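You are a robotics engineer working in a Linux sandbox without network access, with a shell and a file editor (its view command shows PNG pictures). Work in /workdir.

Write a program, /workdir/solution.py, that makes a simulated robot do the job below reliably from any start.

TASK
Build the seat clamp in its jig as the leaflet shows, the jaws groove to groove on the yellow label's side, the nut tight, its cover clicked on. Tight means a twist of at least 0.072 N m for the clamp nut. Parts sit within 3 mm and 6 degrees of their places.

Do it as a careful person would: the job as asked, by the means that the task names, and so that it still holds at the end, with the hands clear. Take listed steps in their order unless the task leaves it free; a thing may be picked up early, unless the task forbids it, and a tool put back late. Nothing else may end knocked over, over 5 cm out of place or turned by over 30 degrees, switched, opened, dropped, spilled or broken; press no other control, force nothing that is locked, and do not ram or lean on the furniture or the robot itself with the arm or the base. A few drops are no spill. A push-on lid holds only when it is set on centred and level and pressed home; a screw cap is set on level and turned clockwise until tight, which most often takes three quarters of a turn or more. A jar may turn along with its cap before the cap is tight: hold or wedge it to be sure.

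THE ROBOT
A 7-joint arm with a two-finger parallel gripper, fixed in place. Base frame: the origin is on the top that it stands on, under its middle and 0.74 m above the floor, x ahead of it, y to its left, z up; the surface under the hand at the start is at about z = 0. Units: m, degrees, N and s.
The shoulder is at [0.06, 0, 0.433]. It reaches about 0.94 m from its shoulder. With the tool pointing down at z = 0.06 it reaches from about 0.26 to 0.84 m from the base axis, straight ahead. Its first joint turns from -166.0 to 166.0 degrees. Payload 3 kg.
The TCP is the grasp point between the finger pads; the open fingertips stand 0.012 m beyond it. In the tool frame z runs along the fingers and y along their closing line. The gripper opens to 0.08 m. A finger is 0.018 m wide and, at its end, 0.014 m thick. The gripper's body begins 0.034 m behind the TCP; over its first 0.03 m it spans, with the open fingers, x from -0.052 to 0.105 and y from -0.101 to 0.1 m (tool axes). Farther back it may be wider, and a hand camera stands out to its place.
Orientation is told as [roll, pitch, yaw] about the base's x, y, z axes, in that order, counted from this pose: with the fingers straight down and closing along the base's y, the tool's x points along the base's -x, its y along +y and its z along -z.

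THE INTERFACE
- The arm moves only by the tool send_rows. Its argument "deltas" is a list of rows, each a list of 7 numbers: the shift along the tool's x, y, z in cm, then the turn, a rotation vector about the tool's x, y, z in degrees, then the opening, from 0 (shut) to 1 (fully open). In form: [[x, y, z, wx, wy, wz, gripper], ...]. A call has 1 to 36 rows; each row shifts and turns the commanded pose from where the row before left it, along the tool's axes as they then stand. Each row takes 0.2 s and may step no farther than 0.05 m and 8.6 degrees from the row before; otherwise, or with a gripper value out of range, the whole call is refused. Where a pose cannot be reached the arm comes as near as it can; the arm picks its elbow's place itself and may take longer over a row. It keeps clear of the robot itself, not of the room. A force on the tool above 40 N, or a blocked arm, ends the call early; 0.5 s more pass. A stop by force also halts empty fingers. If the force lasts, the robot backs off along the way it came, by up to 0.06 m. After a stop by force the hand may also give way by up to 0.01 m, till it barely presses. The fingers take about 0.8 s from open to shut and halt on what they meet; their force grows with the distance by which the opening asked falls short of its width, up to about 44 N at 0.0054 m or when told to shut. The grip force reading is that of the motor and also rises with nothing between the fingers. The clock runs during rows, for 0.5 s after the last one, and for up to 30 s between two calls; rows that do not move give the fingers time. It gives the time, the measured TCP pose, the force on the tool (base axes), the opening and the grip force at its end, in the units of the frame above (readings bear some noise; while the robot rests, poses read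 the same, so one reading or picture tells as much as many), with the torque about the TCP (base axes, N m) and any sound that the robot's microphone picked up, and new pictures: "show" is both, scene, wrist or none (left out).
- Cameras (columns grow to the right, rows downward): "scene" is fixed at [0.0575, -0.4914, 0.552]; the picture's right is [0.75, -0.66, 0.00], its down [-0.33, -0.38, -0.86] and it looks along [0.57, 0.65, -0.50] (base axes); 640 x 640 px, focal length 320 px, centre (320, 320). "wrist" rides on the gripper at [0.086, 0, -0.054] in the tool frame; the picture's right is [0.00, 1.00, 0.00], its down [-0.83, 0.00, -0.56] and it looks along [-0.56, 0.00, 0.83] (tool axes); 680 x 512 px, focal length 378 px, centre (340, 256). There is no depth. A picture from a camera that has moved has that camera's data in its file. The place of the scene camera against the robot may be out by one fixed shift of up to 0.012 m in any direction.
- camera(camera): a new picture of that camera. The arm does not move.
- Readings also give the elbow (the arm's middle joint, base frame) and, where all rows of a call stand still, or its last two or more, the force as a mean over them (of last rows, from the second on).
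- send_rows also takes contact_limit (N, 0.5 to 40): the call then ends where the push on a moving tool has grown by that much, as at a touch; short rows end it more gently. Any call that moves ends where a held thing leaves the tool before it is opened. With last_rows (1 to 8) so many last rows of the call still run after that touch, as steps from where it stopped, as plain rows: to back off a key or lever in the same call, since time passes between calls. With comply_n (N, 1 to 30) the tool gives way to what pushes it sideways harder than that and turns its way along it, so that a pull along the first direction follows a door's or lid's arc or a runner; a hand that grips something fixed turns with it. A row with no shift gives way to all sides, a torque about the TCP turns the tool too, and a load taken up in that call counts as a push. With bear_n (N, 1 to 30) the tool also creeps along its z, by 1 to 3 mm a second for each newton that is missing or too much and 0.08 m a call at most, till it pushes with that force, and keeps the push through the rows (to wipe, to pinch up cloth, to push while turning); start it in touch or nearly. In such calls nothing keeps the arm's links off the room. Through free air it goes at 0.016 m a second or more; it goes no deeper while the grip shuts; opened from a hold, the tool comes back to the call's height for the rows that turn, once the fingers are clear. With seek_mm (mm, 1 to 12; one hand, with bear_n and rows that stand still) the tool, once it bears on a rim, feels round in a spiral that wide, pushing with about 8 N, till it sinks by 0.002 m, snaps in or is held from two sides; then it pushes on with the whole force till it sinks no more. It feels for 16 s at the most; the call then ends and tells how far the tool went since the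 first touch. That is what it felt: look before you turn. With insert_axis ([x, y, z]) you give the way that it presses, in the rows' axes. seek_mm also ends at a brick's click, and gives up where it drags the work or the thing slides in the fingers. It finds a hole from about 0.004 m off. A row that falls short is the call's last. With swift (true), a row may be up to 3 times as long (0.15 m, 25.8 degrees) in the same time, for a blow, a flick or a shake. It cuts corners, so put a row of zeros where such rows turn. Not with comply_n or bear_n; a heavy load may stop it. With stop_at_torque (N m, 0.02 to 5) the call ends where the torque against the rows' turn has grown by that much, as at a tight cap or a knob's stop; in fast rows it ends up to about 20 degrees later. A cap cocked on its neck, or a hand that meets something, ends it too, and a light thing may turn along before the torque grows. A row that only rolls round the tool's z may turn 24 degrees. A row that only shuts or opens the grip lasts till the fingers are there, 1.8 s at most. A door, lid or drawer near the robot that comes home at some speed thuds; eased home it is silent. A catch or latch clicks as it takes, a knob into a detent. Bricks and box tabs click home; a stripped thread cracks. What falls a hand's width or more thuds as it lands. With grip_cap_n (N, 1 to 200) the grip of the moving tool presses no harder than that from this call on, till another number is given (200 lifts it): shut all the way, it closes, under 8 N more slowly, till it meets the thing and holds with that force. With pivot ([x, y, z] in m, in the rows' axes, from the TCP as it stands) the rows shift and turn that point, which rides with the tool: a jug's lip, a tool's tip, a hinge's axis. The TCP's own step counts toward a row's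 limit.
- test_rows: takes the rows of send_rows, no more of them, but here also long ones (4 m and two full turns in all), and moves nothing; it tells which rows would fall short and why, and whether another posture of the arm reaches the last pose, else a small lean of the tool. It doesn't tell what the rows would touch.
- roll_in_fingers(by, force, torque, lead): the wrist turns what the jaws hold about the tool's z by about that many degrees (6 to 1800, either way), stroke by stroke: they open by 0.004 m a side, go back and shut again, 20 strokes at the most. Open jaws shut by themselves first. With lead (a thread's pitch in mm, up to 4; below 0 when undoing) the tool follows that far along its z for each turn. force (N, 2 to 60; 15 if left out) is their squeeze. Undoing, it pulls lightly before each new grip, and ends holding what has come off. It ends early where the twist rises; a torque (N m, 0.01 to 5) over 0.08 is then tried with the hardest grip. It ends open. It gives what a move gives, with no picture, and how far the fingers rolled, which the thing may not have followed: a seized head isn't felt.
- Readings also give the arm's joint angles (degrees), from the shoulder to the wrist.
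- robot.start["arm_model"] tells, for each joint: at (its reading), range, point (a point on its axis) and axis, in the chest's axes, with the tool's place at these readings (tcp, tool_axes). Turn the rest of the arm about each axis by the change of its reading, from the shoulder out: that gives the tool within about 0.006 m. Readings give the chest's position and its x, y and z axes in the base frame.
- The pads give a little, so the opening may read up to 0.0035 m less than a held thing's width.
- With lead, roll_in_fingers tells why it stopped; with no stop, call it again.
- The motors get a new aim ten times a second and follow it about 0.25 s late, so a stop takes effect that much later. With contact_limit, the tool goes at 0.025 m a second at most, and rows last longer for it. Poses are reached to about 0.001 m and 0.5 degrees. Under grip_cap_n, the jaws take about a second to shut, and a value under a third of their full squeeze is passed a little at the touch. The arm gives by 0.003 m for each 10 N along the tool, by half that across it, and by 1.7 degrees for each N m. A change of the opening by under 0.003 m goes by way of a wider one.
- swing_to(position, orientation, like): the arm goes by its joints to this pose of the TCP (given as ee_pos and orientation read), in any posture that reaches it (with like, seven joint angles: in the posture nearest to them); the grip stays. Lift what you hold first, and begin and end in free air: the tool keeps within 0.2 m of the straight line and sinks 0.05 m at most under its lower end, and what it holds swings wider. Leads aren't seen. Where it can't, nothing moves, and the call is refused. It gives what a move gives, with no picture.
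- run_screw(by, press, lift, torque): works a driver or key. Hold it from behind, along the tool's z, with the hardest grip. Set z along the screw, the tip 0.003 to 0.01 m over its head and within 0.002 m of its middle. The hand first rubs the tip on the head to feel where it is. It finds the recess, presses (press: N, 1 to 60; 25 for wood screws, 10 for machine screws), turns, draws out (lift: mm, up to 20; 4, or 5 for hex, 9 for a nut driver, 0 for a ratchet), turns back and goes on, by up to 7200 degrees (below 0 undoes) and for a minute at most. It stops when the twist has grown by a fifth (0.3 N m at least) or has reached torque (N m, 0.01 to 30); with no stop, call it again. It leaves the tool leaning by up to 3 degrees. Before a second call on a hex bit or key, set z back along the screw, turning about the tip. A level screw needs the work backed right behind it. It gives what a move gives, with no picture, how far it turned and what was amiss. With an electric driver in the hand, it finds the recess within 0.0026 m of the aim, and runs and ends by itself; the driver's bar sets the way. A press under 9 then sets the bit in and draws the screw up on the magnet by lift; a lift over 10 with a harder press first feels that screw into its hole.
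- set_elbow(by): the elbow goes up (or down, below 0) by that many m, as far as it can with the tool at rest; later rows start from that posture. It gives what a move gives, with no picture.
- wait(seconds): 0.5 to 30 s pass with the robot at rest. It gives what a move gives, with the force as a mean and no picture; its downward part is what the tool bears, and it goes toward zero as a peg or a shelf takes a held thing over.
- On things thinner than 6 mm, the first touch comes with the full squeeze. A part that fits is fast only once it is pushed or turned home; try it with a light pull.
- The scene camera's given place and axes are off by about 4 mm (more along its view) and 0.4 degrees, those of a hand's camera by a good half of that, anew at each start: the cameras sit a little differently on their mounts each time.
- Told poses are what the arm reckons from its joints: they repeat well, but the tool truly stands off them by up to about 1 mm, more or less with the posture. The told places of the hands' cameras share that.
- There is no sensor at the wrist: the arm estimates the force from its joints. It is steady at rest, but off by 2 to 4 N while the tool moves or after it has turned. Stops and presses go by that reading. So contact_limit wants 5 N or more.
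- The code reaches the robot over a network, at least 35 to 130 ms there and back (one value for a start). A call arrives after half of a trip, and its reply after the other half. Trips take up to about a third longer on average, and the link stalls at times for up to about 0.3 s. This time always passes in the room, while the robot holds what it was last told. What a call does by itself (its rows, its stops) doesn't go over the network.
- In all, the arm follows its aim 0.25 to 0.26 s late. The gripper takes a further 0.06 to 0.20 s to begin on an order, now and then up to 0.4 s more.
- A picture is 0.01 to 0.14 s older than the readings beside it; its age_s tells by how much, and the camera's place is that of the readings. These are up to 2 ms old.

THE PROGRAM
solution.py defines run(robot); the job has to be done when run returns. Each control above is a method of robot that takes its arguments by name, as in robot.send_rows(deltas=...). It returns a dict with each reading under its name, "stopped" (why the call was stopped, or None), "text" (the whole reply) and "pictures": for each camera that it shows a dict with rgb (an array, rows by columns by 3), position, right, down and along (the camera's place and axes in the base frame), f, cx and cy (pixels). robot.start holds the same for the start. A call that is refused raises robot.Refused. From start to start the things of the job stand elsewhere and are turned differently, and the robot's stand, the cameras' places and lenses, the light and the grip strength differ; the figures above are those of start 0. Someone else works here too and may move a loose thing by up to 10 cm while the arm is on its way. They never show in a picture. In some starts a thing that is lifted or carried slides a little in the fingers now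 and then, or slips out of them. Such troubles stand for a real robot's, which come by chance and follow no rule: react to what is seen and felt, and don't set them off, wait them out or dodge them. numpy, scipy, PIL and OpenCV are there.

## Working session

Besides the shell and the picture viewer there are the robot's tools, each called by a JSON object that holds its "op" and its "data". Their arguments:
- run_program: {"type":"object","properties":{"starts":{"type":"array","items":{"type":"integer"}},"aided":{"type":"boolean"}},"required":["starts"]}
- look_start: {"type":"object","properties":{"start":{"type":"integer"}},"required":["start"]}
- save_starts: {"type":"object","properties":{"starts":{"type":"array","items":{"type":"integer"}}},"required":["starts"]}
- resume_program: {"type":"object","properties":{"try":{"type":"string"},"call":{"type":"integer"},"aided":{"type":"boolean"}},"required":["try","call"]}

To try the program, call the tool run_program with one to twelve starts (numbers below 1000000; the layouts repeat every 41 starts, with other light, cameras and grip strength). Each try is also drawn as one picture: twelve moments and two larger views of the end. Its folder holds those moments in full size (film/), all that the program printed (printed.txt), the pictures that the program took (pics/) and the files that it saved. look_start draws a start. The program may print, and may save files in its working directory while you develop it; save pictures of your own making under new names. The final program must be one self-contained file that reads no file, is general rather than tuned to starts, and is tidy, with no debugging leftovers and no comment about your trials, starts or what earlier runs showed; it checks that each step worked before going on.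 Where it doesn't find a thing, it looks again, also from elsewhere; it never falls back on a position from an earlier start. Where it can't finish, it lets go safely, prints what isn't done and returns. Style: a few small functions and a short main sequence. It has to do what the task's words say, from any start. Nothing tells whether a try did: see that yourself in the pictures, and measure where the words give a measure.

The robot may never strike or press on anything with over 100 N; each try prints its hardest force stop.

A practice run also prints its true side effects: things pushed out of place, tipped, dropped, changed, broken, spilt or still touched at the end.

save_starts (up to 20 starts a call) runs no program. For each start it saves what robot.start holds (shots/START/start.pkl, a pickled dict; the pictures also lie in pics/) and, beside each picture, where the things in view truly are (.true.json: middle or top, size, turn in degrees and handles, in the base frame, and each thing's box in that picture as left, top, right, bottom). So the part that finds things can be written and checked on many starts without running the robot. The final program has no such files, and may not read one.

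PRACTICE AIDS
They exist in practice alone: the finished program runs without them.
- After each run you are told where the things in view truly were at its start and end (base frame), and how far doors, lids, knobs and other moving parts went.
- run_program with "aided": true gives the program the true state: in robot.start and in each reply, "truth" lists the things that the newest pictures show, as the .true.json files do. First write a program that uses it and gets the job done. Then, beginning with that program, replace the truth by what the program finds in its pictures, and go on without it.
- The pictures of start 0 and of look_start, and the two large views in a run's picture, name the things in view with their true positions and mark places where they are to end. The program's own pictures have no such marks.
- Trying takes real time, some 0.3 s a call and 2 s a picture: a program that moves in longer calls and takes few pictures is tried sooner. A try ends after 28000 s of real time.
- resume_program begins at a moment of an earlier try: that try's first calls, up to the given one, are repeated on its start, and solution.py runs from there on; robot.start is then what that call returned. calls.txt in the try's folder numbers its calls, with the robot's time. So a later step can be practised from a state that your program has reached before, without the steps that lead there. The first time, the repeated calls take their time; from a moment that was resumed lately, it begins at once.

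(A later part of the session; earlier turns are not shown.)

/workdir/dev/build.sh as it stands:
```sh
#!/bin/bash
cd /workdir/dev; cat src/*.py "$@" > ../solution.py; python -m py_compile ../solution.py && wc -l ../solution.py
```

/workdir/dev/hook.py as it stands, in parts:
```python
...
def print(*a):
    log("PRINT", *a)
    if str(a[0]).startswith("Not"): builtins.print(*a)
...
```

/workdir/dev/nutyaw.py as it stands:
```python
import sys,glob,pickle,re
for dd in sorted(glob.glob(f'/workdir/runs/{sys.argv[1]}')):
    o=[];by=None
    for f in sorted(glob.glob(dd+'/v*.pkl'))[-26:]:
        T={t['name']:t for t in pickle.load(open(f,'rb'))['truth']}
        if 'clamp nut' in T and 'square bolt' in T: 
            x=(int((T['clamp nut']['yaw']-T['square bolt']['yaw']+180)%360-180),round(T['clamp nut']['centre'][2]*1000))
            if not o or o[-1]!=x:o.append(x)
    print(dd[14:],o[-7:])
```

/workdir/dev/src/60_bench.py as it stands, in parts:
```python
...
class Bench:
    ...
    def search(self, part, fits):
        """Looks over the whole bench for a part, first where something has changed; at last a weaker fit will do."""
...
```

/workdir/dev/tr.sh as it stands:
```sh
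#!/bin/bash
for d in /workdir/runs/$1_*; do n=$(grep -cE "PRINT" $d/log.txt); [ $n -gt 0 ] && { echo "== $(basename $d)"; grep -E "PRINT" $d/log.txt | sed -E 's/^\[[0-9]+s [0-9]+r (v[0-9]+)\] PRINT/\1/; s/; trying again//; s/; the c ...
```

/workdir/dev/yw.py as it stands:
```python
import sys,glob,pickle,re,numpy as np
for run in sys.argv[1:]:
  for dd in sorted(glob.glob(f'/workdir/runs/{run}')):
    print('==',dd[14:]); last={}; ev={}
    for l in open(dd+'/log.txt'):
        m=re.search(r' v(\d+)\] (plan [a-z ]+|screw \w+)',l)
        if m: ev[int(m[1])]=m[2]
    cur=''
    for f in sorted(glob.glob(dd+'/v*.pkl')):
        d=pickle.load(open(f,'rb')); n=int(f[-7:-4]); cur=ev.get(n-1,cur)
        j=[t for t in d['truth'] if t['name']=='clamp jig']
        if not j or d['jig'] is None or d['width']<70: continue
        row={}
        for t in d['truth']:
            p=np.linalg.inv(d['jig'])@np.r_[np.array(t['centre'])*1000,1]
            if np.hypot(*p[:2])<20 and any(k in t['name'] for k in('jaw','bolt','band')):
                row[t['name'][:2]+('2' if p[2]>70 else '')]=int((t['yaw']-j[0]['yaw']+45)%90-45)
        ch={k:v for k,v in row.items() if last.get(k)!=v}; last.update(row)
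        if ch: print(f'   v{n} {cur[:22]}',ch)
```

{"op": "run_program", "data": {"starts": [132,133,134,136,138,139,146,152]}}

```text
start 132: the program ran to its end; ended at 793 s after 456 calls; force stops 0; side effects: none; picture: runs/032_start132/film.png
truly, at the start (base frame, m): square bolt middle [0.65, -0.165, 0.049], turned -180.0 degrees; washer middle [0.62, 0.005, 0.025], turned 180.0 degrees; black jaw middle [0.69, 0.007, 0.028], turned 180.0 degrees; silver jaw middle [0.69, -0.073, 0.028], turned 0.0 degrees; post band middle [0.595, 0.079, 0.012], turned -179.0 degrees; silver jaw middle [0.31, -0.073, 0.028], turned 180.0 degrees; black jaw middle [0.31, 0.007, 0.028], turned 0.0 degrees; washer middle [0.38, 0.005, 0.025], turned 180.0 degrees; clamp nut middle [0.38, -0.075, 0.028], turned 180.0 degrees; nut cover middle [0.402, 0.084, 0.007], turned 70.0 degrees; clamp leaflet middle [0.492, -0.386, 0.133], turned -179.0 degrees; clamp jig middle [0.5, -0.075, 0.033], turned 180.0 degrees; clamp work board middle [0.5, -0.105, 0.015], turned 180.0 degrees
truly, at the end (base frame, m): silver jaw middle [0.499, -0.063, 0.047], turned -1.0 degrees; post band middle [0.5, -0.082, 0.061], turned -178.0 degrees; black jaw middle [0.499, -0.063, 0.083], turned 1.0 degrees; nut cover middle [0.5, -0.065, 0.097], turned 69.0 degrees; clamp jig middle [0.5, -0.075, 0.033], turned 180.0 degrees; clamp work board middle [0.5, -0.105, 0.015], turned 180.0 degrees; clamp leaflet middle [0.492, -0.386, 0.133], turned -179.0 degrees

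start 133: the program ran to its end; ended at 790 s after 426 calls; force stops 0; side effects: none; picture: runs/032_start133/film.png
truly, at the start (base frame, m): square bolt middle [0.682, 0.237, 0.049], turned -135.0 degrees; washer middle [0.541, 0.336, 0.025], turned -135.0 degrees; black jaw middle [0.589, 0.387, 0.028], turned -135.0 degrees; silver jaw middle [0.646, 0.33, 0.028], turned 45.0 degrees; post band middle [0.77, 0.244, 0.024], turned -76.0 degrees; silver jaw middle [0.377, 0.061, 0.028], turned -135.0 degrees; black jaw middle [0.32, 0.118, 0.028], turned 45.0 degrees; washer middle [0.371, 0.166, 0.025], turned -135.0 degrees; clamp nut middle [0.428, 0.11, 0.028], turned -135.0 degrees; nut cover middle [0.25, 0.092, 0.019], turned -73.0 degrees; clamp leaflet middle [0.725, -0.035, 0.133], turned -135.0 degrees
truly, at the end (base frame, m): black jaw middle [0.504, 0.203, 0.04], turned -137.0 degrees; silver jaw middle [0.505, 0.203, 0.047], turned 46.0 degrees; post band middle [0.517, 0.191, 0.061], turned -134.0 degrees; silver jaw middle [0.505, 0.203, 0.075], turned -135.0 degrees; black jaw middle [0.504, 0.203, 0.083], turned 45.0 degrees; nut cover middle [0.506, 0.202, 0.097], turned -125.0 degrees; clamp jig middle [0.513, 0.194, 0.033], turned -135.0 degrees; clamp work board middle [0.534, 0.173, 0.015], turned -135.0 degrees; clamp leaflet middle [0.725, -0.035, 0.133], turned -135.0 degrees

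start 134: the program ran to its end; ended at 772 s after 423 calls; force stops 0; side effects: none; picture: runs/032_start134/film.png
truly, at the start (base frame, m): square bolt middle [0.647, 0.343, 0.049], turned -135.0 degrees; washer middle [0.506, 0.442, 0.025], turned -135.0 degrees; black jaw middle [0.554, 0.493, 0.028], turned -135.0 degrees; silver jaw middle [0.61, 0.436, 0.028], turned 45.0 degrees; post band middle [0.504, 0.143, 0.024], turned -33.0 degrees; silver jaw middle [0.342, 0.168, 0.028], turned -135.0 degrees; black jaw middle [0.285, 0.224, 0.028], turned 45.0 degrees; washer middle [0.336, 0.272, 0.025], turned -135.0 degrees; clamp nut middle [0.392, 0.216, 0.028], turned -135.0 degrees; nut cover middle [0.629, 0.216, 0.019], turned -176.0 degrees; clamp jig middle [0.477, 0.3, 0.033], turned -135.0 degrees; clamp work board middle [0.499, 0.279, 0.015], turned -135.0 degrees
truly, at the end (base frame, m): silver jaw middle [0.469, 0.309, 0.047], turned 43.0 degrees; post band middle [0.482, 0.297, 0.061], turned -134.0 degrees; black jaw middle [0.469, 0.309, 0.083], turned 45.0 degrees; nut cover middle [0.47, 0.308, 0.097], turned -149.0 degrees; clamp jig middle [0.477, 0.3, 0.033], turned -135.0 degrees; clamp work board middle [0.499, 0.279, 0.015], turned -135.0 degrees; clamp leaflet middle [0.693, 0.085, 0.133], turned -135.0 degrees

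start 136: the program ran to its end; ended at 754 s after 416 calls; force stops 0; side effects: none; picture: runs/032_start136/film.png
truly, at the start (base frame, m): square bolt middle [0.682, 0.166, 0.049], turned -135.0 degrees; washer middle [0.541, 0.265, 0.025], turned -135.0 degrees; black jaw middle [0.589, 0.316, 0.028], turned -135.0 degrees; silver jaw middle [0.646, 0.259, 0.028], turned 45.0 degrees; post band middle [0.52, 0.023, 0.024], turned 134.0 degrees; silver jaw middle [0.377, -0.009, 0.028], turned -135.0 degrees; black jaw middle [0.32, 0.047, 0.028], turned 45.0 degrees; clamp nut middle [0.428, 0.039, 0.028], turned -135.0 degrees; nut cover middle [0.371, -0.091, 0.019], turned -136.0 degrees; clamp jig middle [0.513, 0.124, 0.033], turned -135.0 degrees; clamp work board middle [0.534, 0.102, 0.015], turned -135.0 degrees; clamp leaflet middle [0.736, -0.085, 0.133], turned -135.0 degrees
truly, at the end (base frame, m): silver jaw middle [0.504, 0.132, 0.047], turned 43.0 degrees; post band middle [0.517, 0.12, 0.061], turned -134.0 degrees; black jaw middle [0.505, 0.132, 0.083], turned 43.0 degrees; nut cover middle [0.505, 0.131, 0.097], turned -120.0 degrees; clamp jig middle [0.513, 0.124, 0.033], turned -135.0 degrees; clamp work board middle [0.534, 0.102, 0.015], turned -135.0 degrees; clamp leaflet middle [0.736, -0.085, 0.133], turned -135.0 degrees

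start 138: the program ran to its end; ended at 775 s after 419 calls; force stops 0; side effects: none; picture: runs/032_start138/film.png
truly, at the start (base frame, m): square bolt middle [0.682, 0.237, 0.049], turned -135.0 degrees; washer middle [0.541, 0.336, 0.025], turned -135.0 degrees; black jaw middle [0.589, 0.387, 0.028], turned -135.0 degrees; silver jaw middle [0.646, 0.33, 0.028], turned 45.0 degrees; post band middle [0.549, 0.459, 0.012], turned -9.0 degrees; silver jaw middle [0.377, 0.061, 0.028], turned -135.0 degrees; black jaw middle [0.32, 0.118, 0.028], turned 45.0 degrees; clamp nut middle [0.428, 0.11, 0.028], turned -135.0 degrees; nut cover middle [0.336, 0.318, 0.007], turned 2.0 degrees; clamp jig middle [0.513, 0.194, 0.033], turned -135.0 degrees; clamp work board middle [0.534, 0.173, 0.015], turned -135.0 degrees; clamp leaflet middle [0.756, 0.009, 0.133], turned -133.0 degrees
truly, at the end (base frame, m): post band middle [0.518, 0.19, 0.061], turned -134.0 degrees; black jaw middle [0.504, 0.203, 0.083], turned 44.0 degrees; nut cover middle [0.506, 0.201, 0.097], turned -18.0 degrees; clamp jig middle [0.513, 0.194, 0.033], turned -135.0 degrees; clamp work board middle [0.534, 0.173, 0.015], turned -135.0 degrees; clamp leaflet middle [0.756, 0.009, 0.133], turned -133.0 degrees

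start 139: the program ran to its end; ended at 747 s after 416 calls; force stops 0; side effects: none; picture: runs/032_start139/film.png
truly, at the start (base frame, m): square bolt middle [0.718, 0.272, 0.049], turned -135.0 degrees; washer middle [0.576, 0.371, 0.025], turned -135.0 degrees; black jaw middle [0.624, 0.422, 0.028], turned -135.0 degrees; silver jaw middle [0.681, 0.365, 0.028], turned 45.0 degrees; post band middle [0.667, 0.192, 0.024], turned 111.0 degrees; silver jaw middle [0.412, 0.097, 0.028], turned -135.0 degrees; black jaw middle [0.356, 0.153, 0.028], turned 45.0 degrees; washer middle [0.407, 0.201, 0.025], turned -135.0 degrees; clamp nut middle [0.463, 0.145, 0.028], turned -135.0 degrees; nut cover middle [0.537, 0.027, 0.019], turned -167.0 degrees
truly, at the end (base frame, m): silver jaw middle [0.54, 0.238, 0.047], turned 45.0 degrees; post band middle [0.553, 0.226, 0.061], turned -134.0 degrees; black jaw middle [0.54, 0.238, 0.083], turned 44.0 degrees; nut cover middle [0.541, 0.237, 0.097], turned -144.0 degrees; clamp jig middle [0.548, 0.23, 0.033], turned -135.0 degrees; clamp work board middle [0.569, 0.208, 0.015], turned -135.0 degrees; clamp leaflet middle [0.781, 0.03, 0.133], turned -133.0 degrees

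start 146: the program ran to its end; ended at 733 s after 430 calls; force stops 0; side effects: none; picture: runs/032_start146/film.png
truly, at the start (base frame, m): square bolt middle [0.612, 0.378, 0.049], turned -135.0 degrees; washer middle [0.47, 0.477, 0.025], turned -135.0 degrees; black jaw middle [0.518, 0.528, 0.028], turned -135.0 degrees; silver jaw middle [0.575, 0.472, 0.028], turned 45.0 degrees; post band middle [0.43, 0.165, 0.024], turned -50.0 degrees; silver jaw middle [0.306, 0.203, 0.028], turned -135.0 degrees; black jaw middle [0.25, 0.259, 0.028], turned 45.0 degrees; washer middle [0.301, 0.308, 0.025], turned -135.0 degrees; clamp nut middle [0.357, 0.251, 0.028], turned -135.0 degrees; nut cover middle [0.508, 0.151, 0.019], turned -4.0 degrees; clamp jig middle [0.442, 0.336, 0.033], turned -135.0 degrees; clamp work board middle [0.463, 0.315, 0.015], turned -135.0 degrees
truly, at the end (base frame, m): silver jaw middle [0.433, 0.344, 0.047], turned 45.0 degrees; post band middle [0.447, 0.332, 0.061], turned -133.0 degrees; silver jaw middle [0.434, 0.344, 0.075], turned -133.0 degrees; black jaw middle [0.434, 0.344, 0.083], turned 45.0 degrees; nut cover middle [0.435, 0.343, 0.097], turned 15.0 degrees; clamp jig middle [0.442, 0.336, 0.033], turned -135.0 degrees; clamp work board middle [0.463, 0.315, 0.015], turned -135.0 degrees; clamp leaflet middle [0.671, 0.127, 0.133], turned -135.0 degrees

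start 152: the program ran to its end; ended at 813 s after 448 calls; force stops 0; side effects: none; picture: runs/032_start152/film.png
truly, at the start (base frame, m): square bolt middle [0.612, 0.378, 0.049], turned -135.0 degrees; washer middle [0.47, 0.477, 0.025], turned -135.0 degrees; black jaw middle [0.518, 0.528, 0.028], turned -135.0 degrees; silver jaw middle [0.575, 0.472, 0.028], turned 45.0 degrees; post band middle [0.594, 0.558, 0.024], turned 179.0 degrees; silver jaw middle [0.306, 0.203, 0.028], turned -135.0 degrees; black jaw middle [0.25, 0.26, 0.028], turned 45.0 degrees; washer middle [0.301, 0.308, 0.025], turned -135.0 degrees; clamp nut middle [0.357, 0.251, 0.028], turned -135.0 degrees; nut cover middle [0.472, 0.191, 0.019], turned -172.0 degrees; clamp jig middle [0.442, 0.336, 0.033], turned -135.0 degrees; clamp work board middle [0.463, 0.315, 0.015], turned -135.0 degrees
truly, at the end (base frame, m): silver jaw middle [0.434, 0.344, 0.047], turned 46.0 degrees; post band middle [0.447, 0.332, 0.061], turned -133.0 degrees; black jaw middle [0.434, 0.344, 0.083], turned 47.0 degrees; nut cover middle [0.435, 0.343, 0.097], turned -146.0 degrees; clamp jig middle [0.442, 0.336, 0.033], turned -135.0 degrees; clamp work board middle [0.463, 0.315, 0.015], turned -135.0 degrees; clamp leaflet middle [0.668, 0.128, 0.133], turned -133.0 degrees
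```

```bash
cd /workdir; for d in runs/032_*; do echo "== $d"; cut -c1-200 $d/printed.txt; done; ls runs/032_start132/pics | tail -5; ls runs/032_start132/pics | wc -l; ls runs/032_start132/film; cp solution.py dev/solution_032.py
```

```text
== runs/032_start132
== runs/032_start133
== runs/032_start134
== runs/032_start136
== runs/032_start138
== runs/032_start139
== runs/032_start146
== runs/032_start152
490_wrist.png
500_wrist.json
500_wrist.png
503_wrist.json
503_wrist.png
196
00_0s.png
01_29s.png
02_71s.png
03_98s.png
04_127s.png
05_158s.png
06_220s.png
07_273s.png
08_341s.png
09_425s.png
10_675s.png
11_793s.png
```

View /workdir/runs/032_start132/film.png

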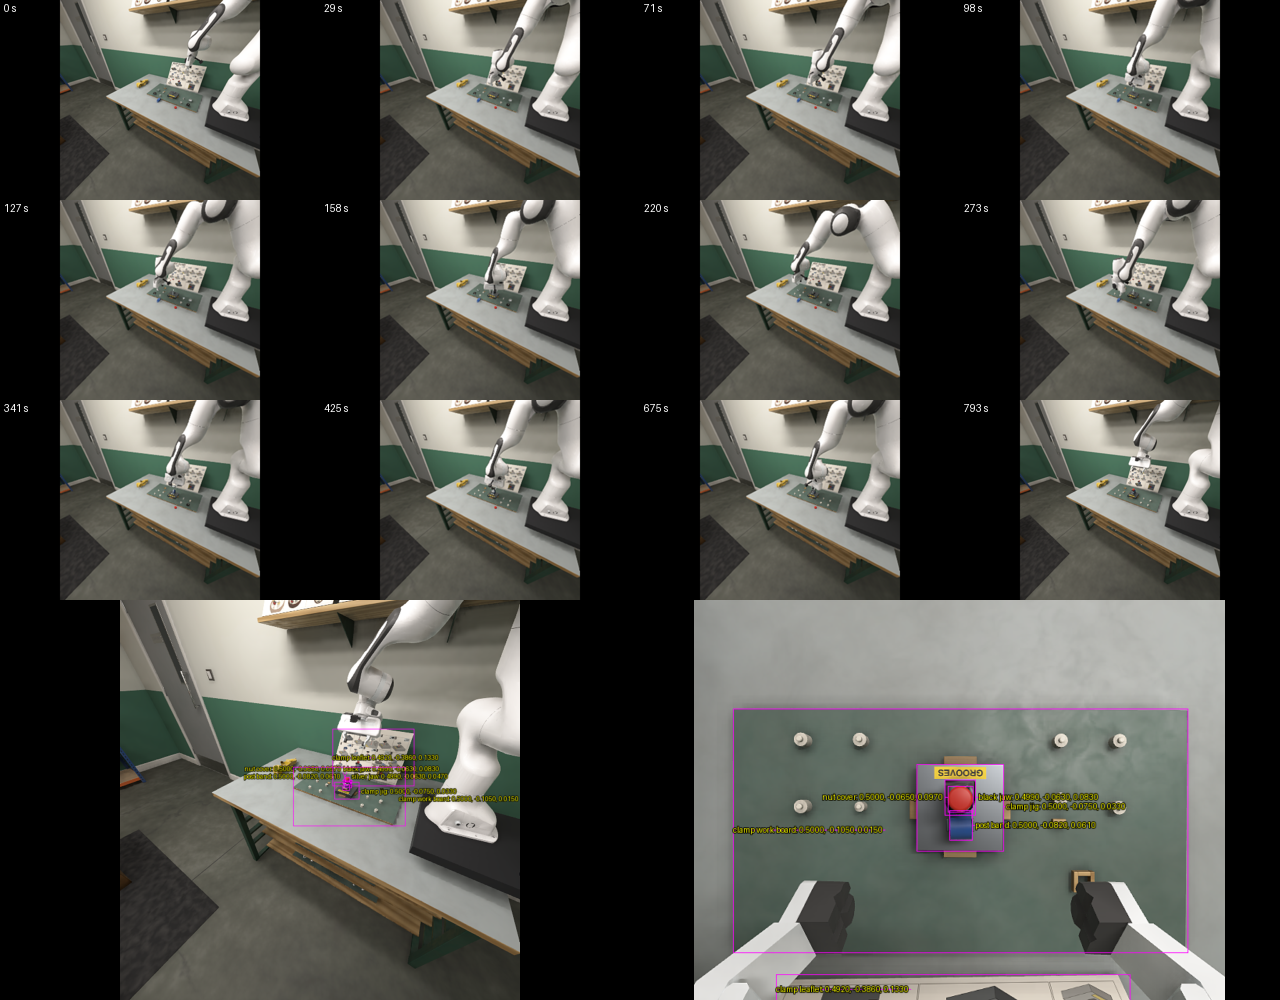

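```bash
cd /workdir/dev; ./build.sh hook.py
```

```text
1330 ../solution.py
```

{"op": "run_program", "data": {"starts": [205,206,207,208,209,211,212,213], "aided": true}}

```text
start 205: the program ran to its end; ended at 847 s after 463 calls; force stops 0; side effects: none; picture: runs/033_start205/film.png
truly, at the start (base frame, m): square bolt middle [0.682, 0.308, 0.049], turned -135.0 degrees; washer middle [0.541, 0.407, 0.025], turned -135.0 degrees; black jaw middle [0.589, 0.458, 0.028], turned -135.0 degrees; silver jaw middle [0.646, 0.401, 0.028], turned 45.0 degrees; post band middle [0.581, 0.161, 0.024], turned -133.0 degrees; silver jaw middle [0.377, 0.132, 0.028], turned -135.0 degrees; black jaw middle [0.32, 0.189, 0.028], turned 45.0 degrees; washer middle [0.371, 0.237, 0.025], turned -135.0 degrees; clamp nut middle [0.428, 0.18, 0.028], turned -135.0 degrees; nut cover middle [0.277, 0.227, 0.007], turned 36.0 degrees
truly, at the end (base frame, m): silver jaw middle [0.504, 0.273, 0.047], turned 42.0 degrees; post band middle [0.517, 0.261, 0.061], turned -134.0 degrees; black jaw middle [0.504, 0.273, 0.083], turned 46.0 degrees; nut cover middle [0.505, 0.272, 0.097], turned -134.0 degrees; clamp jig middle [0.513, 0.265, 0.033], turned -135.0 degrees; clamp work board middle [0.534, 0.244, 0.015], turned -135.0 degrees; clamp leaflet middle [0.756, 0.076, 0.133], turned -134.0 degrees

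start 206: the program ran to its end; ended at 799 s after 442 calls; force stops 0; side effects: none; picture: runs/033_start206/film.png
truly, at the start (base frame, m): square bolt middle [0.202, -0.647, 0.049], turned 135.0 degrees; washer middle [0.301, -0.505, 0.025], turned 135.0 degrees; black jaw middle [0.352, -0.554, 0.028], turned 135.0 degrees; silver jaw middle [0.295, -0.61, 0.028], turned -45.0 degrees; post band middle [0.136, -0.683, 0.024], turned -112.0 degrees; silver jaw middle [0.026, -0.342, 0.028], turned 135.0 degrees; black jaw middle [0.083, -0.285, 0.028], turned -45.0 degrees; washer middle [0.131, -0.336, 0.025], turned 135.0 degrees; clamp nut middle [0.074, -0.392, 0.028], turned 135.0 degrees; nut cover middle [0.112, -0.576, 0.019], turned 6.0 degrees; clamp leaflet middle [-0.081, -0.666, 0.133], turned 134.0 degrees; clamp jig middle [0.159, -0.477, 0.033], turned 135.0 degrees; clamp work board middle [0.138, -0.498, 0.015], turned 135.0 degrees
truly, at the end (base frame, m): silver jaw middle [0.168, -0.469, 0.047], turned -49.0 degrees; post band middle [0.156, -0.481, 0.061], turned 136.0 degrees; black jaw middle [0.168, -0.469, 0.083], turned -45.0 degrees; nut cover middle [0.166, -0.47, 0.097], turned 29.0 degrees; clamp jig middle [0.159, -0.477, 0.033], turned 135.0 degrees; clamp work board middle [0.138, -0.498, 0.015], turned 135.0 degrees; clamp leaflet middle [-0.081, -0.666, 0.133], turned 134.0 degrees

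start 207: the program ran to its end; ended at 940 s after 521 calls; force stops 0; side effects: none; picture: runs/033_start207/film.png
truly, at the start (base frame, m): square bolt middle [0.647, 0.201, 0.049], turned -135.0 degrees; washer middle [0.506, 0.3, 0.025], turned -135.0 degrees; black jaw middle [0.554, 0.351, 0.028], turned -135.0 degrees; silver jaw middle [0.61, 0.295, 0.028], turned 45.0 degrees; post band middle [0.573, 0.006, 0.024], turned 120.0 degrees; silver jaw middle [0.342, 0.026, 0.028], turned -135.0 degrees; black jaw middle [0.285, 0.083, 0.028], turned 45.0 degrees; washer middle [0.336, 0.131, 0.025], turned -135.0 degrees; clamp nut middle [0.392, 0.074, 0.028], turned -135.0 degrees; nut cover middle [0.47, 0.001, 0.019], turned 39.0 degrees; clamp jig middle [0.477, 0.159, 0.033], turned -135.0 degrees; clamp work board middle [0.499, 0.138, 0.015], turned -135.0 degrees; clamp leaflet middle [0.693, -0.057, 0.133], turned -135.0 degrees
truly, at the end (base frame, m): black jaw middle [0.469, 0.168, 0.04], turned -137.0 degrees; silver jaw middle [0.469, 0.168, 0.047], turned 46.0 degrees; post band middle [0.482, 0.155, 0.061], turned -134.0 degrees; silver jaw middle [0.469, 0.168, 0.075], turned -137.0 degrees; black jaw middle [0.469, 0.168, 0.083], turned 43.0 degrees; nut cover middle [0.47, 0.166, 0.097], turned 26.0 degrees; clamp jig middle [0.477, 0.159, 0.033], turned -135.0 degrees; clamp work board middle [0.499, 0.138, 0.015], turned -135.0 degrees; clamp leaflet middle [0.693, -0.057, 0.133], turned -135.0 degrees

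start 208: the program ran to its end; ended at 937 s after 469 calls; force stops 0; side effects: none; picture: runs/033_start208/film.png
truly, at the start (base frame, m): square bolt middle [0.315, 0.65, 0.049], turned -90.0 degrees; washer middle [0.145, 0.62, 0.025], turned -90.0 degrees; black jaw middle [0.143, 0.69, 0.028], turned -90.0 degrees; silver jaw middle [0.223, 0.69, 0.028], turned 90.0 degrees; post band middle [0.082, 0.39, 0.012], turned 127.0 degrees; silver jaw middle [0.223, 0.31, 0.028], turned -90.0 degrees; black jaw middle [0.143, 0.31, 0.028], turned 90.0 degrees; washer middle [0.145, 0.38, 0.025], turned -90.0 degrees; nut cover middle [0.393, 0.461, 0.019], turned 137.0 degrees; clamp leaflet middle [0.523, 0.499, 0.133], turned -90.0 degrees; clamp jig middle [0.225, 0.5, 0.033], turned -90.0 degrees; clamp work board middle [0.255, 0.5, 0.015], turned -90.0 degrees
truly, at the end (base frame, m): silver jaw middle [0.213, 0.5, 0.047], turned 89.0 degrees; post band middle [0.231, 0.5, 0.061], turned -89.0 degrees; black jaw middle [0.213, 0.5, 0.083], turned 89.0 degrees; nut cover middle [0.215, 0.5, 0.097], turned 154.0 degrees; clamp jig middle [0.225, 0.5, 0.033], turned -90.0 degrees; clamp work board middle [0.255, 0.5, 0.015], turned -90.0 degrees; clamp leaflet middle [0.523, 0.499, 0.133], turned -90.0 degrees

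start 209: the program ran to its end; ended at 870 s after 463 calls; force stops 0; side effects: none; picture: runs/033_start209/film.png
truly, at the start (base frame, m): square bolt middle [0.753, 0.237, 0.049], turned -135.0 degrees; washer middle [0.612, 0.336, 0.025], turned -135.0 degrees; black jaw middle [0.66, 0.387, 0.028], turned -135.0 degrees; silver jaw middle [0.716, 0.33, 0.028], turned 45.0 degrees; post band middle [0.552, 0.043, 0.024], turned 54.0 degrees; silver jaw middle [0.448, 0.062, 0.028], turned -135.0 degrees; black jaw middle [0.391, 0.118, 0.028], turned 45.0 degrees; clamp nut middle [0.499, 0.11, 0.028], turned -135.0 degrees; nut cover middle [0.278, 0.096, 0.007], turned 40.0 degrees; clamp jig middle [0.583, 0.194, 0.033], turned -135.0 degrees; clamp leaflet middle [0.781, -0.028, 0.133], turned -135.0 degrees; clamp work board middle [0.605, 0.173, 0.015], turned -135.0 degrees
truly, at the end (base frame, m): silver jaw middle [0.575, 0.203, 0.047], turned 44.0 degrees; post band middle [0.588, 0.191, 0.061], turned -134.0 degrees; black jaw middle [0.575, 0.203, 0.083], turned 44.0 degrees; nut cover middle [0.576, 0.202, 0.097], turned -45.0 degrees; clamp jig middle [0.583, 0.194, 0.033], turned -135.0 degrees; clamp work board middle [0.605, 0.173, 0.015], turned -135.0 degrees; clamp leaflet middle [0.781, -0.028, 0.133], turned -135.0 degrees

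start 211: the program ran to its end; ended at 979 s after 523 calls; force stops 0; side effects: none; picture: runs/033_start211/film.png
truly, at the start (base frame, m): square bolt middle [0.682, 0.237, 0.049], turned -135.0 degrees; washer middle [0.541, 0.336, 0.025], turned -135.0 degrees; black jaw middle [0.589, 0.387, 0.028], turned -135.0 degrees; silver jaw middle [0.646, 0.33, 0.028], turned 45.0 degrees; post band middle [0.5, 0.367, 0.019], turned -45.0 degrees; silver jaw middle [0.377, 0.062, 0.028], turned -135.0 degrees; black jaw middle [0.32, 0.118, 0.028], turned 45.0 degrees; washer middle [0.371, 0.166, 0.025], turned -135.0 degrees; clamp nut middle [0.428, 0.11, 0.028], turned -135.0 degrees; nut cover middle [0.362, 0.265, 0.007], turned -179.0 degrees; clamp leaflet middle [0.735, -0.02, 0.133], turned -134.0 degrees
truly, at the end (base frame, m): silver jaw middle [0.504, 0.203, 0.047], turned 43.0 degrees; post band middle [0.517, 0.191, 0.061], turned -134.0 degrees; silver jaw middle [0.505, 0.203, 0.075], turned -136.0 degrees; black jaw middle [0.505, 0.203, 0.083], turned 44.0 degrees; nut cover middle [0.506, 0.202, 0.097], turned 172.0 degrees; clamp jig middle [0.513, 0.194, 0.033], turned -135.0 degrees; clamp work board middle [0.534, 0.173, 0.015], turned -135.0 degrees; clamp leaflet middle [0.735, -0.02, 0.133], turned -134.0 degrees

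start 212: the program ran to its end; ended at 845 s after 455 calls; force stops 0; side effects: none; picture: runs/033_start212/film.png
truly, at the start (base frame, m): square bolt middle [0.647, 0.343, 0.049], turned -135.0 degrees; black jaw middle [0.554, 0.493, 0.028], turned -135.0 degrees; silver jaw middle [0.61, 0.436, 0.028], turned 45.0 degrees; post band middle [0.605, 0.509, 0.024], turned 59.0 degrees; silver jaw middle [0.342, 0.168, 0.028], turned -135.0 degrees; black jaw middle [0.285, 0.224, 0.028], turned 45.0 degrees; washer middle [0.336, 0.272, 0.025], turned -135.0 degrees; nut cover middle [0.391, 0.442, 0.007], turned 89.0 degrees; clamp leaflet middle [0.666, 0.064, 0.133], turned -136.0 degrees; clamp jig middle [0.477, 0.3, 0.033], turned -135.0 degrees; clamp work board middle [0.499, 0.279, 0.015], turned -135.0 degrees
truly, at the end (base frame, m): silver jaw middle [0.469, 0.308, 0.047], turned 44.0 degrees; post band middle [0.482, 0.297, 0.061], turned -134.0 degrees; black jaw middle [0.469, 0.309, 0.083], turned 46.0 degrees; nut cover middle [0.47, 0.308, 0.097], turned 107.0 degrees; clamp jig middle [0.477, 0.3, 0.033], turned -135.0 degrees; clamp work board middle [0.499, 0.279, 0.015], turned -135.0 degrees; clamp leaflet middle [0.666, 0.064, 0.133], turned -136.0 degrees

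start 213: the program ran to its end; ended at 780 s after 416 calls; force stops 0; side effects: none; picture: runs/033_start213/film.png
truly, at the start (base frame, m): square bolt middle [0.682, 0.307, 0.049], turned -135.0 degrees; washer middle [0.541, 0.406, 0.025], turned -135.0 degrees; black jaw middle [0.589, 0.457, 0.028], turned -135.0 degrees; silver jaw middle [0.646, 0.401, 0.028], turned 45.0 degrees; post band middle [0.497, 0.09, 0.024], turned 131.0 degrees; silver jaw middle [0.377, 0.132, 0.028], turned -135.0 degrees; black jaw middle [0.32, 0.189, 0.028], turned 45.0 degrees; washer middle [0.371, 0.237, 0.025], turned -135.0 degrees; clamp nut middle [0.428, 0.18, 0.028], turned -135.0 degrees; nut cover middle [0.651, 0.202, 0.019], turned -39.0 degrees; clamp jig middle [0.513, 0.265, 0.033], turned -135.0 degrees; clamp work board middle [0.534, 0.244, 0.015], turned -135.0 degrees
truly, at the end (base frame, m): black jaw middle [0.504, 0.274, 0.04], turned -136.0 degrees; silver jaw middle [0.504, 0.274, 0.047], turned 42.0 degrees; post band middle [0.517, 0.261, 0.061], turned -134.0 degrees; silver jaw middle [0.504, 0.274, 0.075], turned -135.0 degrees; black jaw middle [0.504, 0.274, 0.083], turned 45.0 degrees; nut cover middle [0.505, 0.272, 0.097], turned -23.0 degrees; clamp jig middle [0.513, 0.265, 0.033], turned -135.0 degrees; clamp work board middle [0.534, 0.244, 0.015], turned -135.0 degrees; clamp leaflet middle [0.777, 0.097, 0.133], turned -133.0 degrees
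```

```bash
cd /workdir/dev; ./tr.sh 033 | cut -c1-240; python nutyaw.py '033_*' | cut -c1-140; cat > chk.py <<'E'
import sys,glob,re,collections
for d in sorted(glob.glob(f'/workdir/runs/{sys.argv[1]}_*')):
    L=open(d+'/log.txt').read().splitlines(); plans=collections.Counter(m[1] for l in L if (m:=re.search(r'\] plan ([a-z ]+) w',l)))
    i=max(k for k,l in enumerate(L) if l.endswith('END')); end=[]
    for l in L[i+1:]:
        m=re.search(r'\] +([a-z ]+) \[(.*?)\] (\S+) (\S+)',l)
        if m and not m[1].startswith('clamp') or m[1]=='clamp nut':
            z=float(m[2].split()[2]); y=int(m[3]); end.append(f"{m[1][:2]}{z:.0f}"+(f"/{(y+90)%180-90:+d}" if 'jaw' in m[1] or 'band' in m[1] or 'bolt' in m[1] else ''))
    print(d[14:],' '.join(end),{k:v for k,v in plans.items() if v>1},'surveys',sum('] survey' in l for l in L)-1)
E
python chk.py 033
```

```text
== 033_start205
  1 v46 band: it has moved
== 033_start207
  1 v97 cover: it has moved
== 033_start208
  1 v51 upper silver jaw: stopped in row 8: the held thing left the tool
== 033_start209
  1 v87 cover: it has moved
== 033_start211
  1 v101 cover: it sits too badly in the fingers
== 033_start212
  1 v85 cover: it has moved
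033_start205 [(0, 28), (-60, 130), (-60, 108), (-61, 100), (124, 97), (-57, 94), (-81, 92)]
033_start206 [(0, 28), (-60, 129), (-60, 107), (-60, 100), (122, 97), (-57, 94), (-80, 92)]
033_start207 [(-60, 100), (124, 97), (-57, 94), (-82, 92), (-81, 92)]
033_start208 [(0, 28), (-60, 129), (-60, 109), (-60, 100), (121, 97), (-60, 94), (-87, 92)]
033_start209 [(-60, 100), (124, 97), (-55, 94), (-80, 92)]
033_start211 [(0, 28), (-62, 129), (-62, 109), (-61, 100), (122, 97), (-59, 94), (-86, 92)]
033_start212 [(-30, 100), (154, 97), (-26, 94), (-51, 92)]
033_start213 [(-61, 129), (-61, 108), (-61, 100), (123, 97), (-56, 94), (-79, 92), (-78, 92)]
033_start205 sq61/-2 wa35 bl40/-1 si47/-3 po61/+1 si75/+1 bl83/+1 wa87 nu97 {'band': 2} surveys 1
033_start206 sq61/-3 wa35 bl40/-1 si47/-4 po61/+1 si75/+1 bl83/+0 wa87 cl92 nu97 {'band': 2} surveys 0
033_start207 sq61/-2 wa35 bl40/-2 si47/+1 po61/+1 si75/-2 bl83/-2 wa87 cl92 nu97 {'band': 3, 'cover': 2} surveys 1
033_start208 sq61/-2 wa35 bl40/-1 si47/-1 po61/+1 si75/+0 bl83/-1 wa87 nu97 {'upper silver jaw': 2} surveys 1
033_start209 sq61/-2 bl40/-5 si47/-1 po61/+1 si75/-1 bl83/-1 wa87 nu97 {'cover': 2} surveys 1
033_start211 sq61/-2 wa35 bl40/-2 si47/-2 po61/+1 si75/-1 bl83/-1 wa87 cl92 nu97 {'band': 3, 'cover': 3} surveys 0
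033_start212 sq61/-2 bl40/-2 si47/-1 po61/+1 si75/+1 bl83/+1 wa87 nu97 {'cover': 2} surveys 1
033_start213 sq61/-2 wa35 bl40/-1 si47/-3 po61/+1 si75/+0 bl83/+0 wa87 cl92 nu97 {} surveys 0
```

```bash
cd /workdir/dev; python yw.py '033_start209'; python yw.py '033_start206'; grep -E "lower (black|silver)" ../runs/033_start209/log.txt | cut -c1-200; sed -n '/def black_jaw_shape/,/def band_shape/p' src/20_shapes.py; cat > y2.py <<'E'
import sys,glob,re
import numpy as np
R={}
for d in sorted(glob.glob(f'/workdir/runs/03[013]_*')):
    L=open(d+'/log.txt').read().splitlines(); row={}
    for l in L:
        m=re.search(r'accept (\w+ \w+) jaw .*?\] \[(.*?)\] misfit \[(.*?)\].*tyaw (\S+)',l)
        if m and abs(float(m[2].split()[0]))<3: row[m[1]]=[float(m[3].split()[-1])+2.5*m[1].startswith('lower'),(float(m[4])+90)%180-90]
    i=max(k for k,l in enumerate(L) if l.endswith('END'))
    for l in L[i+1:]:
        m=re.search(r'\] +(\w+) jaw \[(.*?)\] (\S+) (\S+)',l)
        if m:
            z=float(m[2].split()[2]); k=('lower ' if z<60 else 'upper ')+m[1]
            if k in row and z>35: row[k].append((int(m[3])+90)%180-90)
    print(d[14:],*[f"{k[0]}{k[6]} "+' '.join(f'{x:5.1f}' for x in v)+' |' for k,v in row.items()])
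E
python y2.py
```

```text
== 033_start209
   v19 plan bolt w  {'sq': 0}
   v35 plan lower black jaw w {'bl': -3}
   v42 plan lower silver jaw  {'si': 2}
   v49 plan band w  {'po': 0}
   v56 plan upper silver jaw  {'si': 1, 'si2': 0}
   v63 plan upper black jaw w {'po': -1, 'bl2': 0}
   v79 screw False {'sq': -4, 'bl': -7, 'si': -2, 'po': -2, 'si2': -3, 'bl2': -3}
   v81 screw False {'si': -3}
   v83 screw True {'sq': -5, 'si2': -4, 'bl2': -4}
   v102 plan cover w  {'sq': -2, 'bl': -5, 'si': -1, 'po': 1, 'si2': -1, 'bl2': -1}
== 033_start206
   v20 plan bolt w  {'sq': 0}
   v34 plan lower black jaw w {'bl': 2}
   v41 plan lower silver jaw  {'si': -1}
   v51 plan band w  {'po': 0}
   v58 plan upper silver jaw  {'si2': 0}
   v65 plan upper black jaw w {'bl': 3, 'bl2': 0}
   v79 plan nut w  {'bl': 2}
   v81 screw False {'sq': -3, 'bl': -1, 'si': -4, 'po': -1, 'si2': -1, 'bl2': -2}
   v83 screw False {'sq': -4, 'si': -5, 'po': 0, 'si2': 0, 'bl2': 0}
   v85 screw True {'bl': -2, 'si2': -1, 'bl2': -1}
   v92 plan cover w  {'sq': -3, 'bl': -1, 'si': -4, 'po': 1, 'si2': 1, 'bl2': 0}
[200s 270r v31] accept lower black jaw [0.52, 0.45] [-189.9  -70.    27.9] misfit [-12.   -0.7   0.   -2.8] ERR [ 0.1 -0.5  0.1] tilt 1/0 tyaw -0
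[200s 273r v31] plan lower black jaw w 30.0 45.0 cost 0.0 [-189.9  -73.    30.9] yaw 90 pitch 1 -> [ 0.1 -3.  94.5] yaw 92 pitch 0
[239s 322r v36] accept lower black jaw [0.45, 0.36] [-0.2 -0.  40.1] misfit [ 0.2 -0.7 -0.3 -4.9] ERR [-0.6 -0.3  0.4] tilt 1/0 tyaw -3
[249s 330r v38] accept lower silver jaw [0.48, 0.37] [-190.    10.1   28.6] misfit [18.8 -0.2  0.5  2.8] ERR [-0.8 -0.1  0.8] tilt 179/180 tyaw -180
[249s 332r v38] plan lower silver jaw w 30.0 45.0 cost 0.0 [-189.9    7.    31.6] yaw 90 pitch -0 -> [ 0.1 -3.  94.2] yaw 93 pitch 0
[290s 380r v43] accept lower silver jaw [0.45, 0.33] [-0.1 -0.2 47.4] misfit [ 0.   0.3 -0.3  1.2] ERR [-1.1  0.2  0.6] tilt 180/180 tyaw -178
def black_jaw_shape(x, y, z):
    return jaw_shape(x, y, z, 14.7, 3.45)


def silver_jaw_shape(x, y, z):
    serration = abs(np.sin(9 * np.arctan2(y, x))) * radius(x, y) / 9 - 0.6
    return common(jaw_shape(x, y, z, 14.9, 3.8), -common(serration, abs(radius(x, y) - 10.6) - 3, z + 2.6))


def band_shape(x, y, z):
030_start18 lb   0.9   0.0  -1.0 | ls   2.7   3.0   1.0 | us  -1.2  -1.0  -1.0 | ub  -0.7   0.0   0.0 |
030_start22 lb   1.2   1.0   0.0 | ls   4.9   1.0   0.0 | us   0.0   0.0  -1.0 | ub   0.3   0.0  -1.0 |
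030_start24 lb   0.1   0.0  -4.0 | ls   1.6   4.0   0.0 | us  -0.3   0.0  -2.0 | ub  -0.1   0.0  -2.0 |
030_start28
030_start30 lb   2.7   3.0   1.0 | ls   3.7   2.0   0.0 | us  -0.2   0.0   0.0 | ub   0.8   0.0   0.0 |
030_start31 lb   0.2   0.0  -2.0 | ls   3.7   1.0  -1.0 | us  -0.8   0.0   0.0 | ub   0.1   0.0  -1.0 |
030_start32 lb   2.5   2.0   1.0 | ls   2.5   3.0   1.0 | us  -1.0   0.0   1.0 | ub   0.6   0.0   1.0 |
030_start40 lb   2.8   2.0   1.0 | ls   2.5   3.0   1.0 | us  -0.8   0.0  -1.0 | ub  -0.6   0.0  -1.0 |
031_start28 lb  -1.6  -2.0  -1.0 | ls   6.3  -1.0  -1.0 | us  -0.1   0.0   2.0 | ub   0.4   0.0   2.0 |
031_start46 lb   2.3   2.0   0.0 | ls   5.3   0.0  -2.0 | us   0.4   0.0   2.0 | ub   0.2   0.0   2.0 |
031_start61 lb   0.6   0.0  -3.0 | ls   3.5   2.0  -1.0 | us  -0.8   0.0  -1.0 | ub  -0.5   1.0  -1.0 |
031_start74 lb  -0.5  -1.0  -3.0 | ls   4.8   1.0  -1.0 | us  -0.1   0.0  -2.0 | ub   0.9   0.0  -2.0 |
031_start75 lb   0.0   0.0  -3.0 | ls   5.6  -1.0  -3.0 | us  -0.2   0.0   0.0 | ub  -0.1   0.0   0.0 |
031_start76 lb   2.8   2.0   2.0 | ls   2.4   3.0   2.0 | us  -1.5  -1.0  -1.0 | ub   0.4  -1.0  -1.0 |
031_start77 lb   1.0   1.0  -1.0 | ls   3.0   2.0   0.0 | us  -0.8   0.0   0.0 | ub   0.5   0.0   0.0 |
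031_start80 lb   2.0   2.0   1.0 | ls   3.5   2.0   0.0 | us  -1.0   0.0   0.0 | ub   0.1   0.0   0.0 |
033_start205 lb   1.0   1.0  -1.0 | ls   5.8  -1.0  -3.0 | us  -0.2   0.0   1.0 | ub   1.7  -2.0   1.0 |
033_start206 lb   1.8   2.0  -1.0 | ls   6.2  -1.0  -4.0 | us  -0.4   0.0   1.0 | ub   1.1   0.0   0.0 |
033_start207 lb   0.2   0.0  -2.0 | ls   2.0   3.0   1.0 | us  -0.7  -1.0  -2.0 | ub  -0.2   0.0  -2.0 |
033_start208 lb   1.9   2.0  -1.0 | ls   3.4   2.0  -1.0 | us   0.0   0.0   0.0 | ub   0.8  -1.0  -1.0 |
033_start209 lb  -2.4  -3.0  -5.0 | ls   3.7   2.0  -1.0 | us  -1.2   0.0  -1.0 | ub  -0.2   0.0  -1.0 |
033_start211 lb  -0.2  -1.0  -2.0 | ls   5.1   0.0  -2.0 | us   0.1   0.0  -1.0 | ub  -1.2   1.0  -1.0 |
033_start212 lb  -0.4  -1.0  -2.0 | ls   5.1   0.0  -1.0 | us   0.0   0.0   1.0 | ub  -0.1   0.0   1.0 |
033_start213 lb   0.8   1.0  -1.0 | ls   5.4  -1.0  -3.0 | us  -0.7   0.0   0.0 | ub  -0.6   0.0   0.0 |
```

```bash
cd /workdir/dev; cat > y3.py <<'E'
import sys,glob,re,collections
import numpy as np
R=collections.defaultdict(list)
for d in sorted(glob.glob(f'/workdir/runs/03[013-9]_*')):
    row={}
    for l in open(d+'/log.txt'):
        m=re.search(r'accept ([a-z ]+) \[(.*?)[,\]].*?\[(.*?)\] misfit \[(.*?)\]',l)
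        if m and np.hypot(*np.array(m[3].split(),float)[:2])<3: e=np.array(m[4].split(),float); row[m[1]]=(np.hypot(*np.array(m[3].split(),float)[:2]),e[0],np.linalg.norm(e[1:]),float(m[2]))
    for k,v in row.items(): R[k].append(v)
np.set_printoptions(precision=2,suppress=True)
for k,v in R.items(): v=np.sort(v,0); print(k,len(v),'xy',v[-1,0].round(1),'z',v[[0,-1],1],'ang',v[-5:,2],'score',v[:3,3])
E
python y3.py; awk '/ v(9[7-9]|10[0-9]|11[0-9])\]/' ../runs/033_start211/log.txt | cut -c1-200 | head -32
```

```text
bolt 24 xy 0.8 z [-1.2 -0.2] ang [1.7  1.71 1.77 1.83 1.97] score [0.37 0.37 0.37]
lower washer 23 xy 1.1 z [-0.1  1.2] ang [0.45 0.5  0.51 0.54 0.63] score [0.29 0.29 0.29]
lower black jaw 23 xy 1.4 z [-0.1  0.8] ang [2.85 2.92 3.04 4.11 4.96] score [0.43 0.44 0.44]
lower silver jaw 23 xy 0.9 z [-0.5  0.3] ang [2.98 3.17 3.33 3.76 3.91] score [0.43 0.45 0.45]
band 23 xy 1.7 z [-0.5  0.4] ang [0.69 0.73 0.73 0.78 2.19] score [0.4  0.41 0.42]
upper silver jaw 23 xy 1.0 z [-0.1  0.8] ang [1.56 1.57 2.04 2.05 2.23] score [0.33 0.35 0.36]
upper black jaw 23 xy 1.4 z [-0.5  0.5] ang [1.33 1.36 1.47 1.74 2.46] score [0.36 0.39 0.4 ]
upper washer 23 xy 1.9 z [-0.2  0.8] ang [0.95 0.98 1.17 1.5  1.51] score [0.46 0.46 0.47]
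nut 23 xy 0.9 z [-7.8 -7. ] ang [1.84 1.97 2.06 2.06 2.38] score [0.42 0.42 0.42]
cover 23 xy 0.8 z [0.1 0.9] ang [1.02 1.1  1.25 1.33 1.48] score [0.47 0.49 0.49]
[873s 1320r v98] accept cover [0.56, 0.43] [-66.  -90.6  23.7] misfit [-73.  -89.9  -0.3   0. ] ERR [-0.1 -0.4 -0.6] tilt 90/90 tyaw 180
[873s 1327r v98] plan cover w 23.4 38.4 cost 1.0 [-66.  -86.   33.7] yaw -90 pitch -25 -> [-10.    0.  101.3] yaw -180 pitch 65
[891s 1339r v99] lower 0.0 err [-0.1  0.8] z 33.4  
[893s 1343r v99] picked 22.5 43.6 [-0.8  0.   0.2]
[901s 1354r v100] hold [ 0.1 -0.   0.1] [ 0.  -0.1  0.1] ERR [ 0.2 -0.6 -0.4] tilt 0/1 tyaw 56 jig [505.3 201.7]
[903s 1359r v101] hold [ 0.   0.  -0.1] [ 0.  -0.2  0. ] ERR [ 0.5 -0.4  0.1] tilt 0/1 tyaw 56 jig [505.3 201.7]
[904s 1361r v101] PRINT cover: it sits too badly in the fingers; trying again
[917s 1376r v101] lower 3.4 err [0.6 1.1] z 17.1 n the tool changed by as much  
[931s 1388r v103] reject cover [0.12, 0.1]
[931s 1392r v103] accept cover [0.58, 0.57, 0.52, 0.52] [ -20.6 -209.3    6.6] misfit [-90.1   0.    0.   -0. ] ERR [-0.  -0.3 -0.7] tilt 0/0 tyaw -35
[931s 1403r v103] plan cover w 23.4 38.4 cost 0.4 [ -20.6 -209.4   13.6] yaw 110 pitch -0 -> [  0.    0.  103.7] yaw 90 pitch 0
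[948s 1409r v104] lower -0.2 err [-0.6 -0.3] z 13.1  
[951s 1412r v104] picked 22.1 44.3 [ 0.4 -0.   0.2]
[955s 1423r v105] hold [-0.1 -0.1 -0. ] [-0.   0.1  0. ] ERR [ 0.3  0.5 -0.6] tilt 0/0 tyaw -56 jig [505.4 201.5]
[958s 1428r v106] hold [-0.   0.   0.2] [ 0.   0.2 -0. ] ERR [ 0.1  0.7 -0.4] tilt 0/0 tyaw -56 jig [505.6 201.6]
[962s 1437r v106] lower 2.5 err [0.4 0.7] z 103.4  snap
[973s 1453r v108] accept cover [0.53, 0.36] [-0.   0.2 97. ] misfit [ 0.3 -0.1  0.9 -0. ] ERR [ 0.5  0.2 -0.3] tilt 1/0 tyaw -53
[979s 1458r v108] END
[979s 1458r v108]     square bolt [-0.6  0.  61.3] -2 0
[979s 1458r v108]     washer [ 0.1  0.7 35.3] -2 0
[979s 1458r v108]     black jaw [ 0.1 -2.1 40.3] -2 0
[979s 1458r v108]     silver jaw [ 0.1 -2.1 47.3] 178 180
[979s 1458r v108]     post band [-0.6 15.6 61.3] 1 0
[979s 1458r v108]     silver jaw [-0.6 -1.4 75.3] -1 0
[979s 1458r v108]     black jaw [-0.6 -1.4 83.3] 179 180
[979s 1458r v108]     washer [-0.6  1.4 87.3] -12 0
[979s 1458r v108]     clamp nut [-0.6  0.  92.3] -88 0
[979s 1458r v108]     nut cover [-0.6  0.  97.3] -53 0
[979s 1458r v108]     clamp jig [ 0.1 10.6 33.3] 0 0
[979s 1458r v108]     clamp work board [ 0.1 40.3 15.3] 0 0
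[979s 1458r v108]     clamp leaflet [ -5.6 318.9 133.4] 1 0
```

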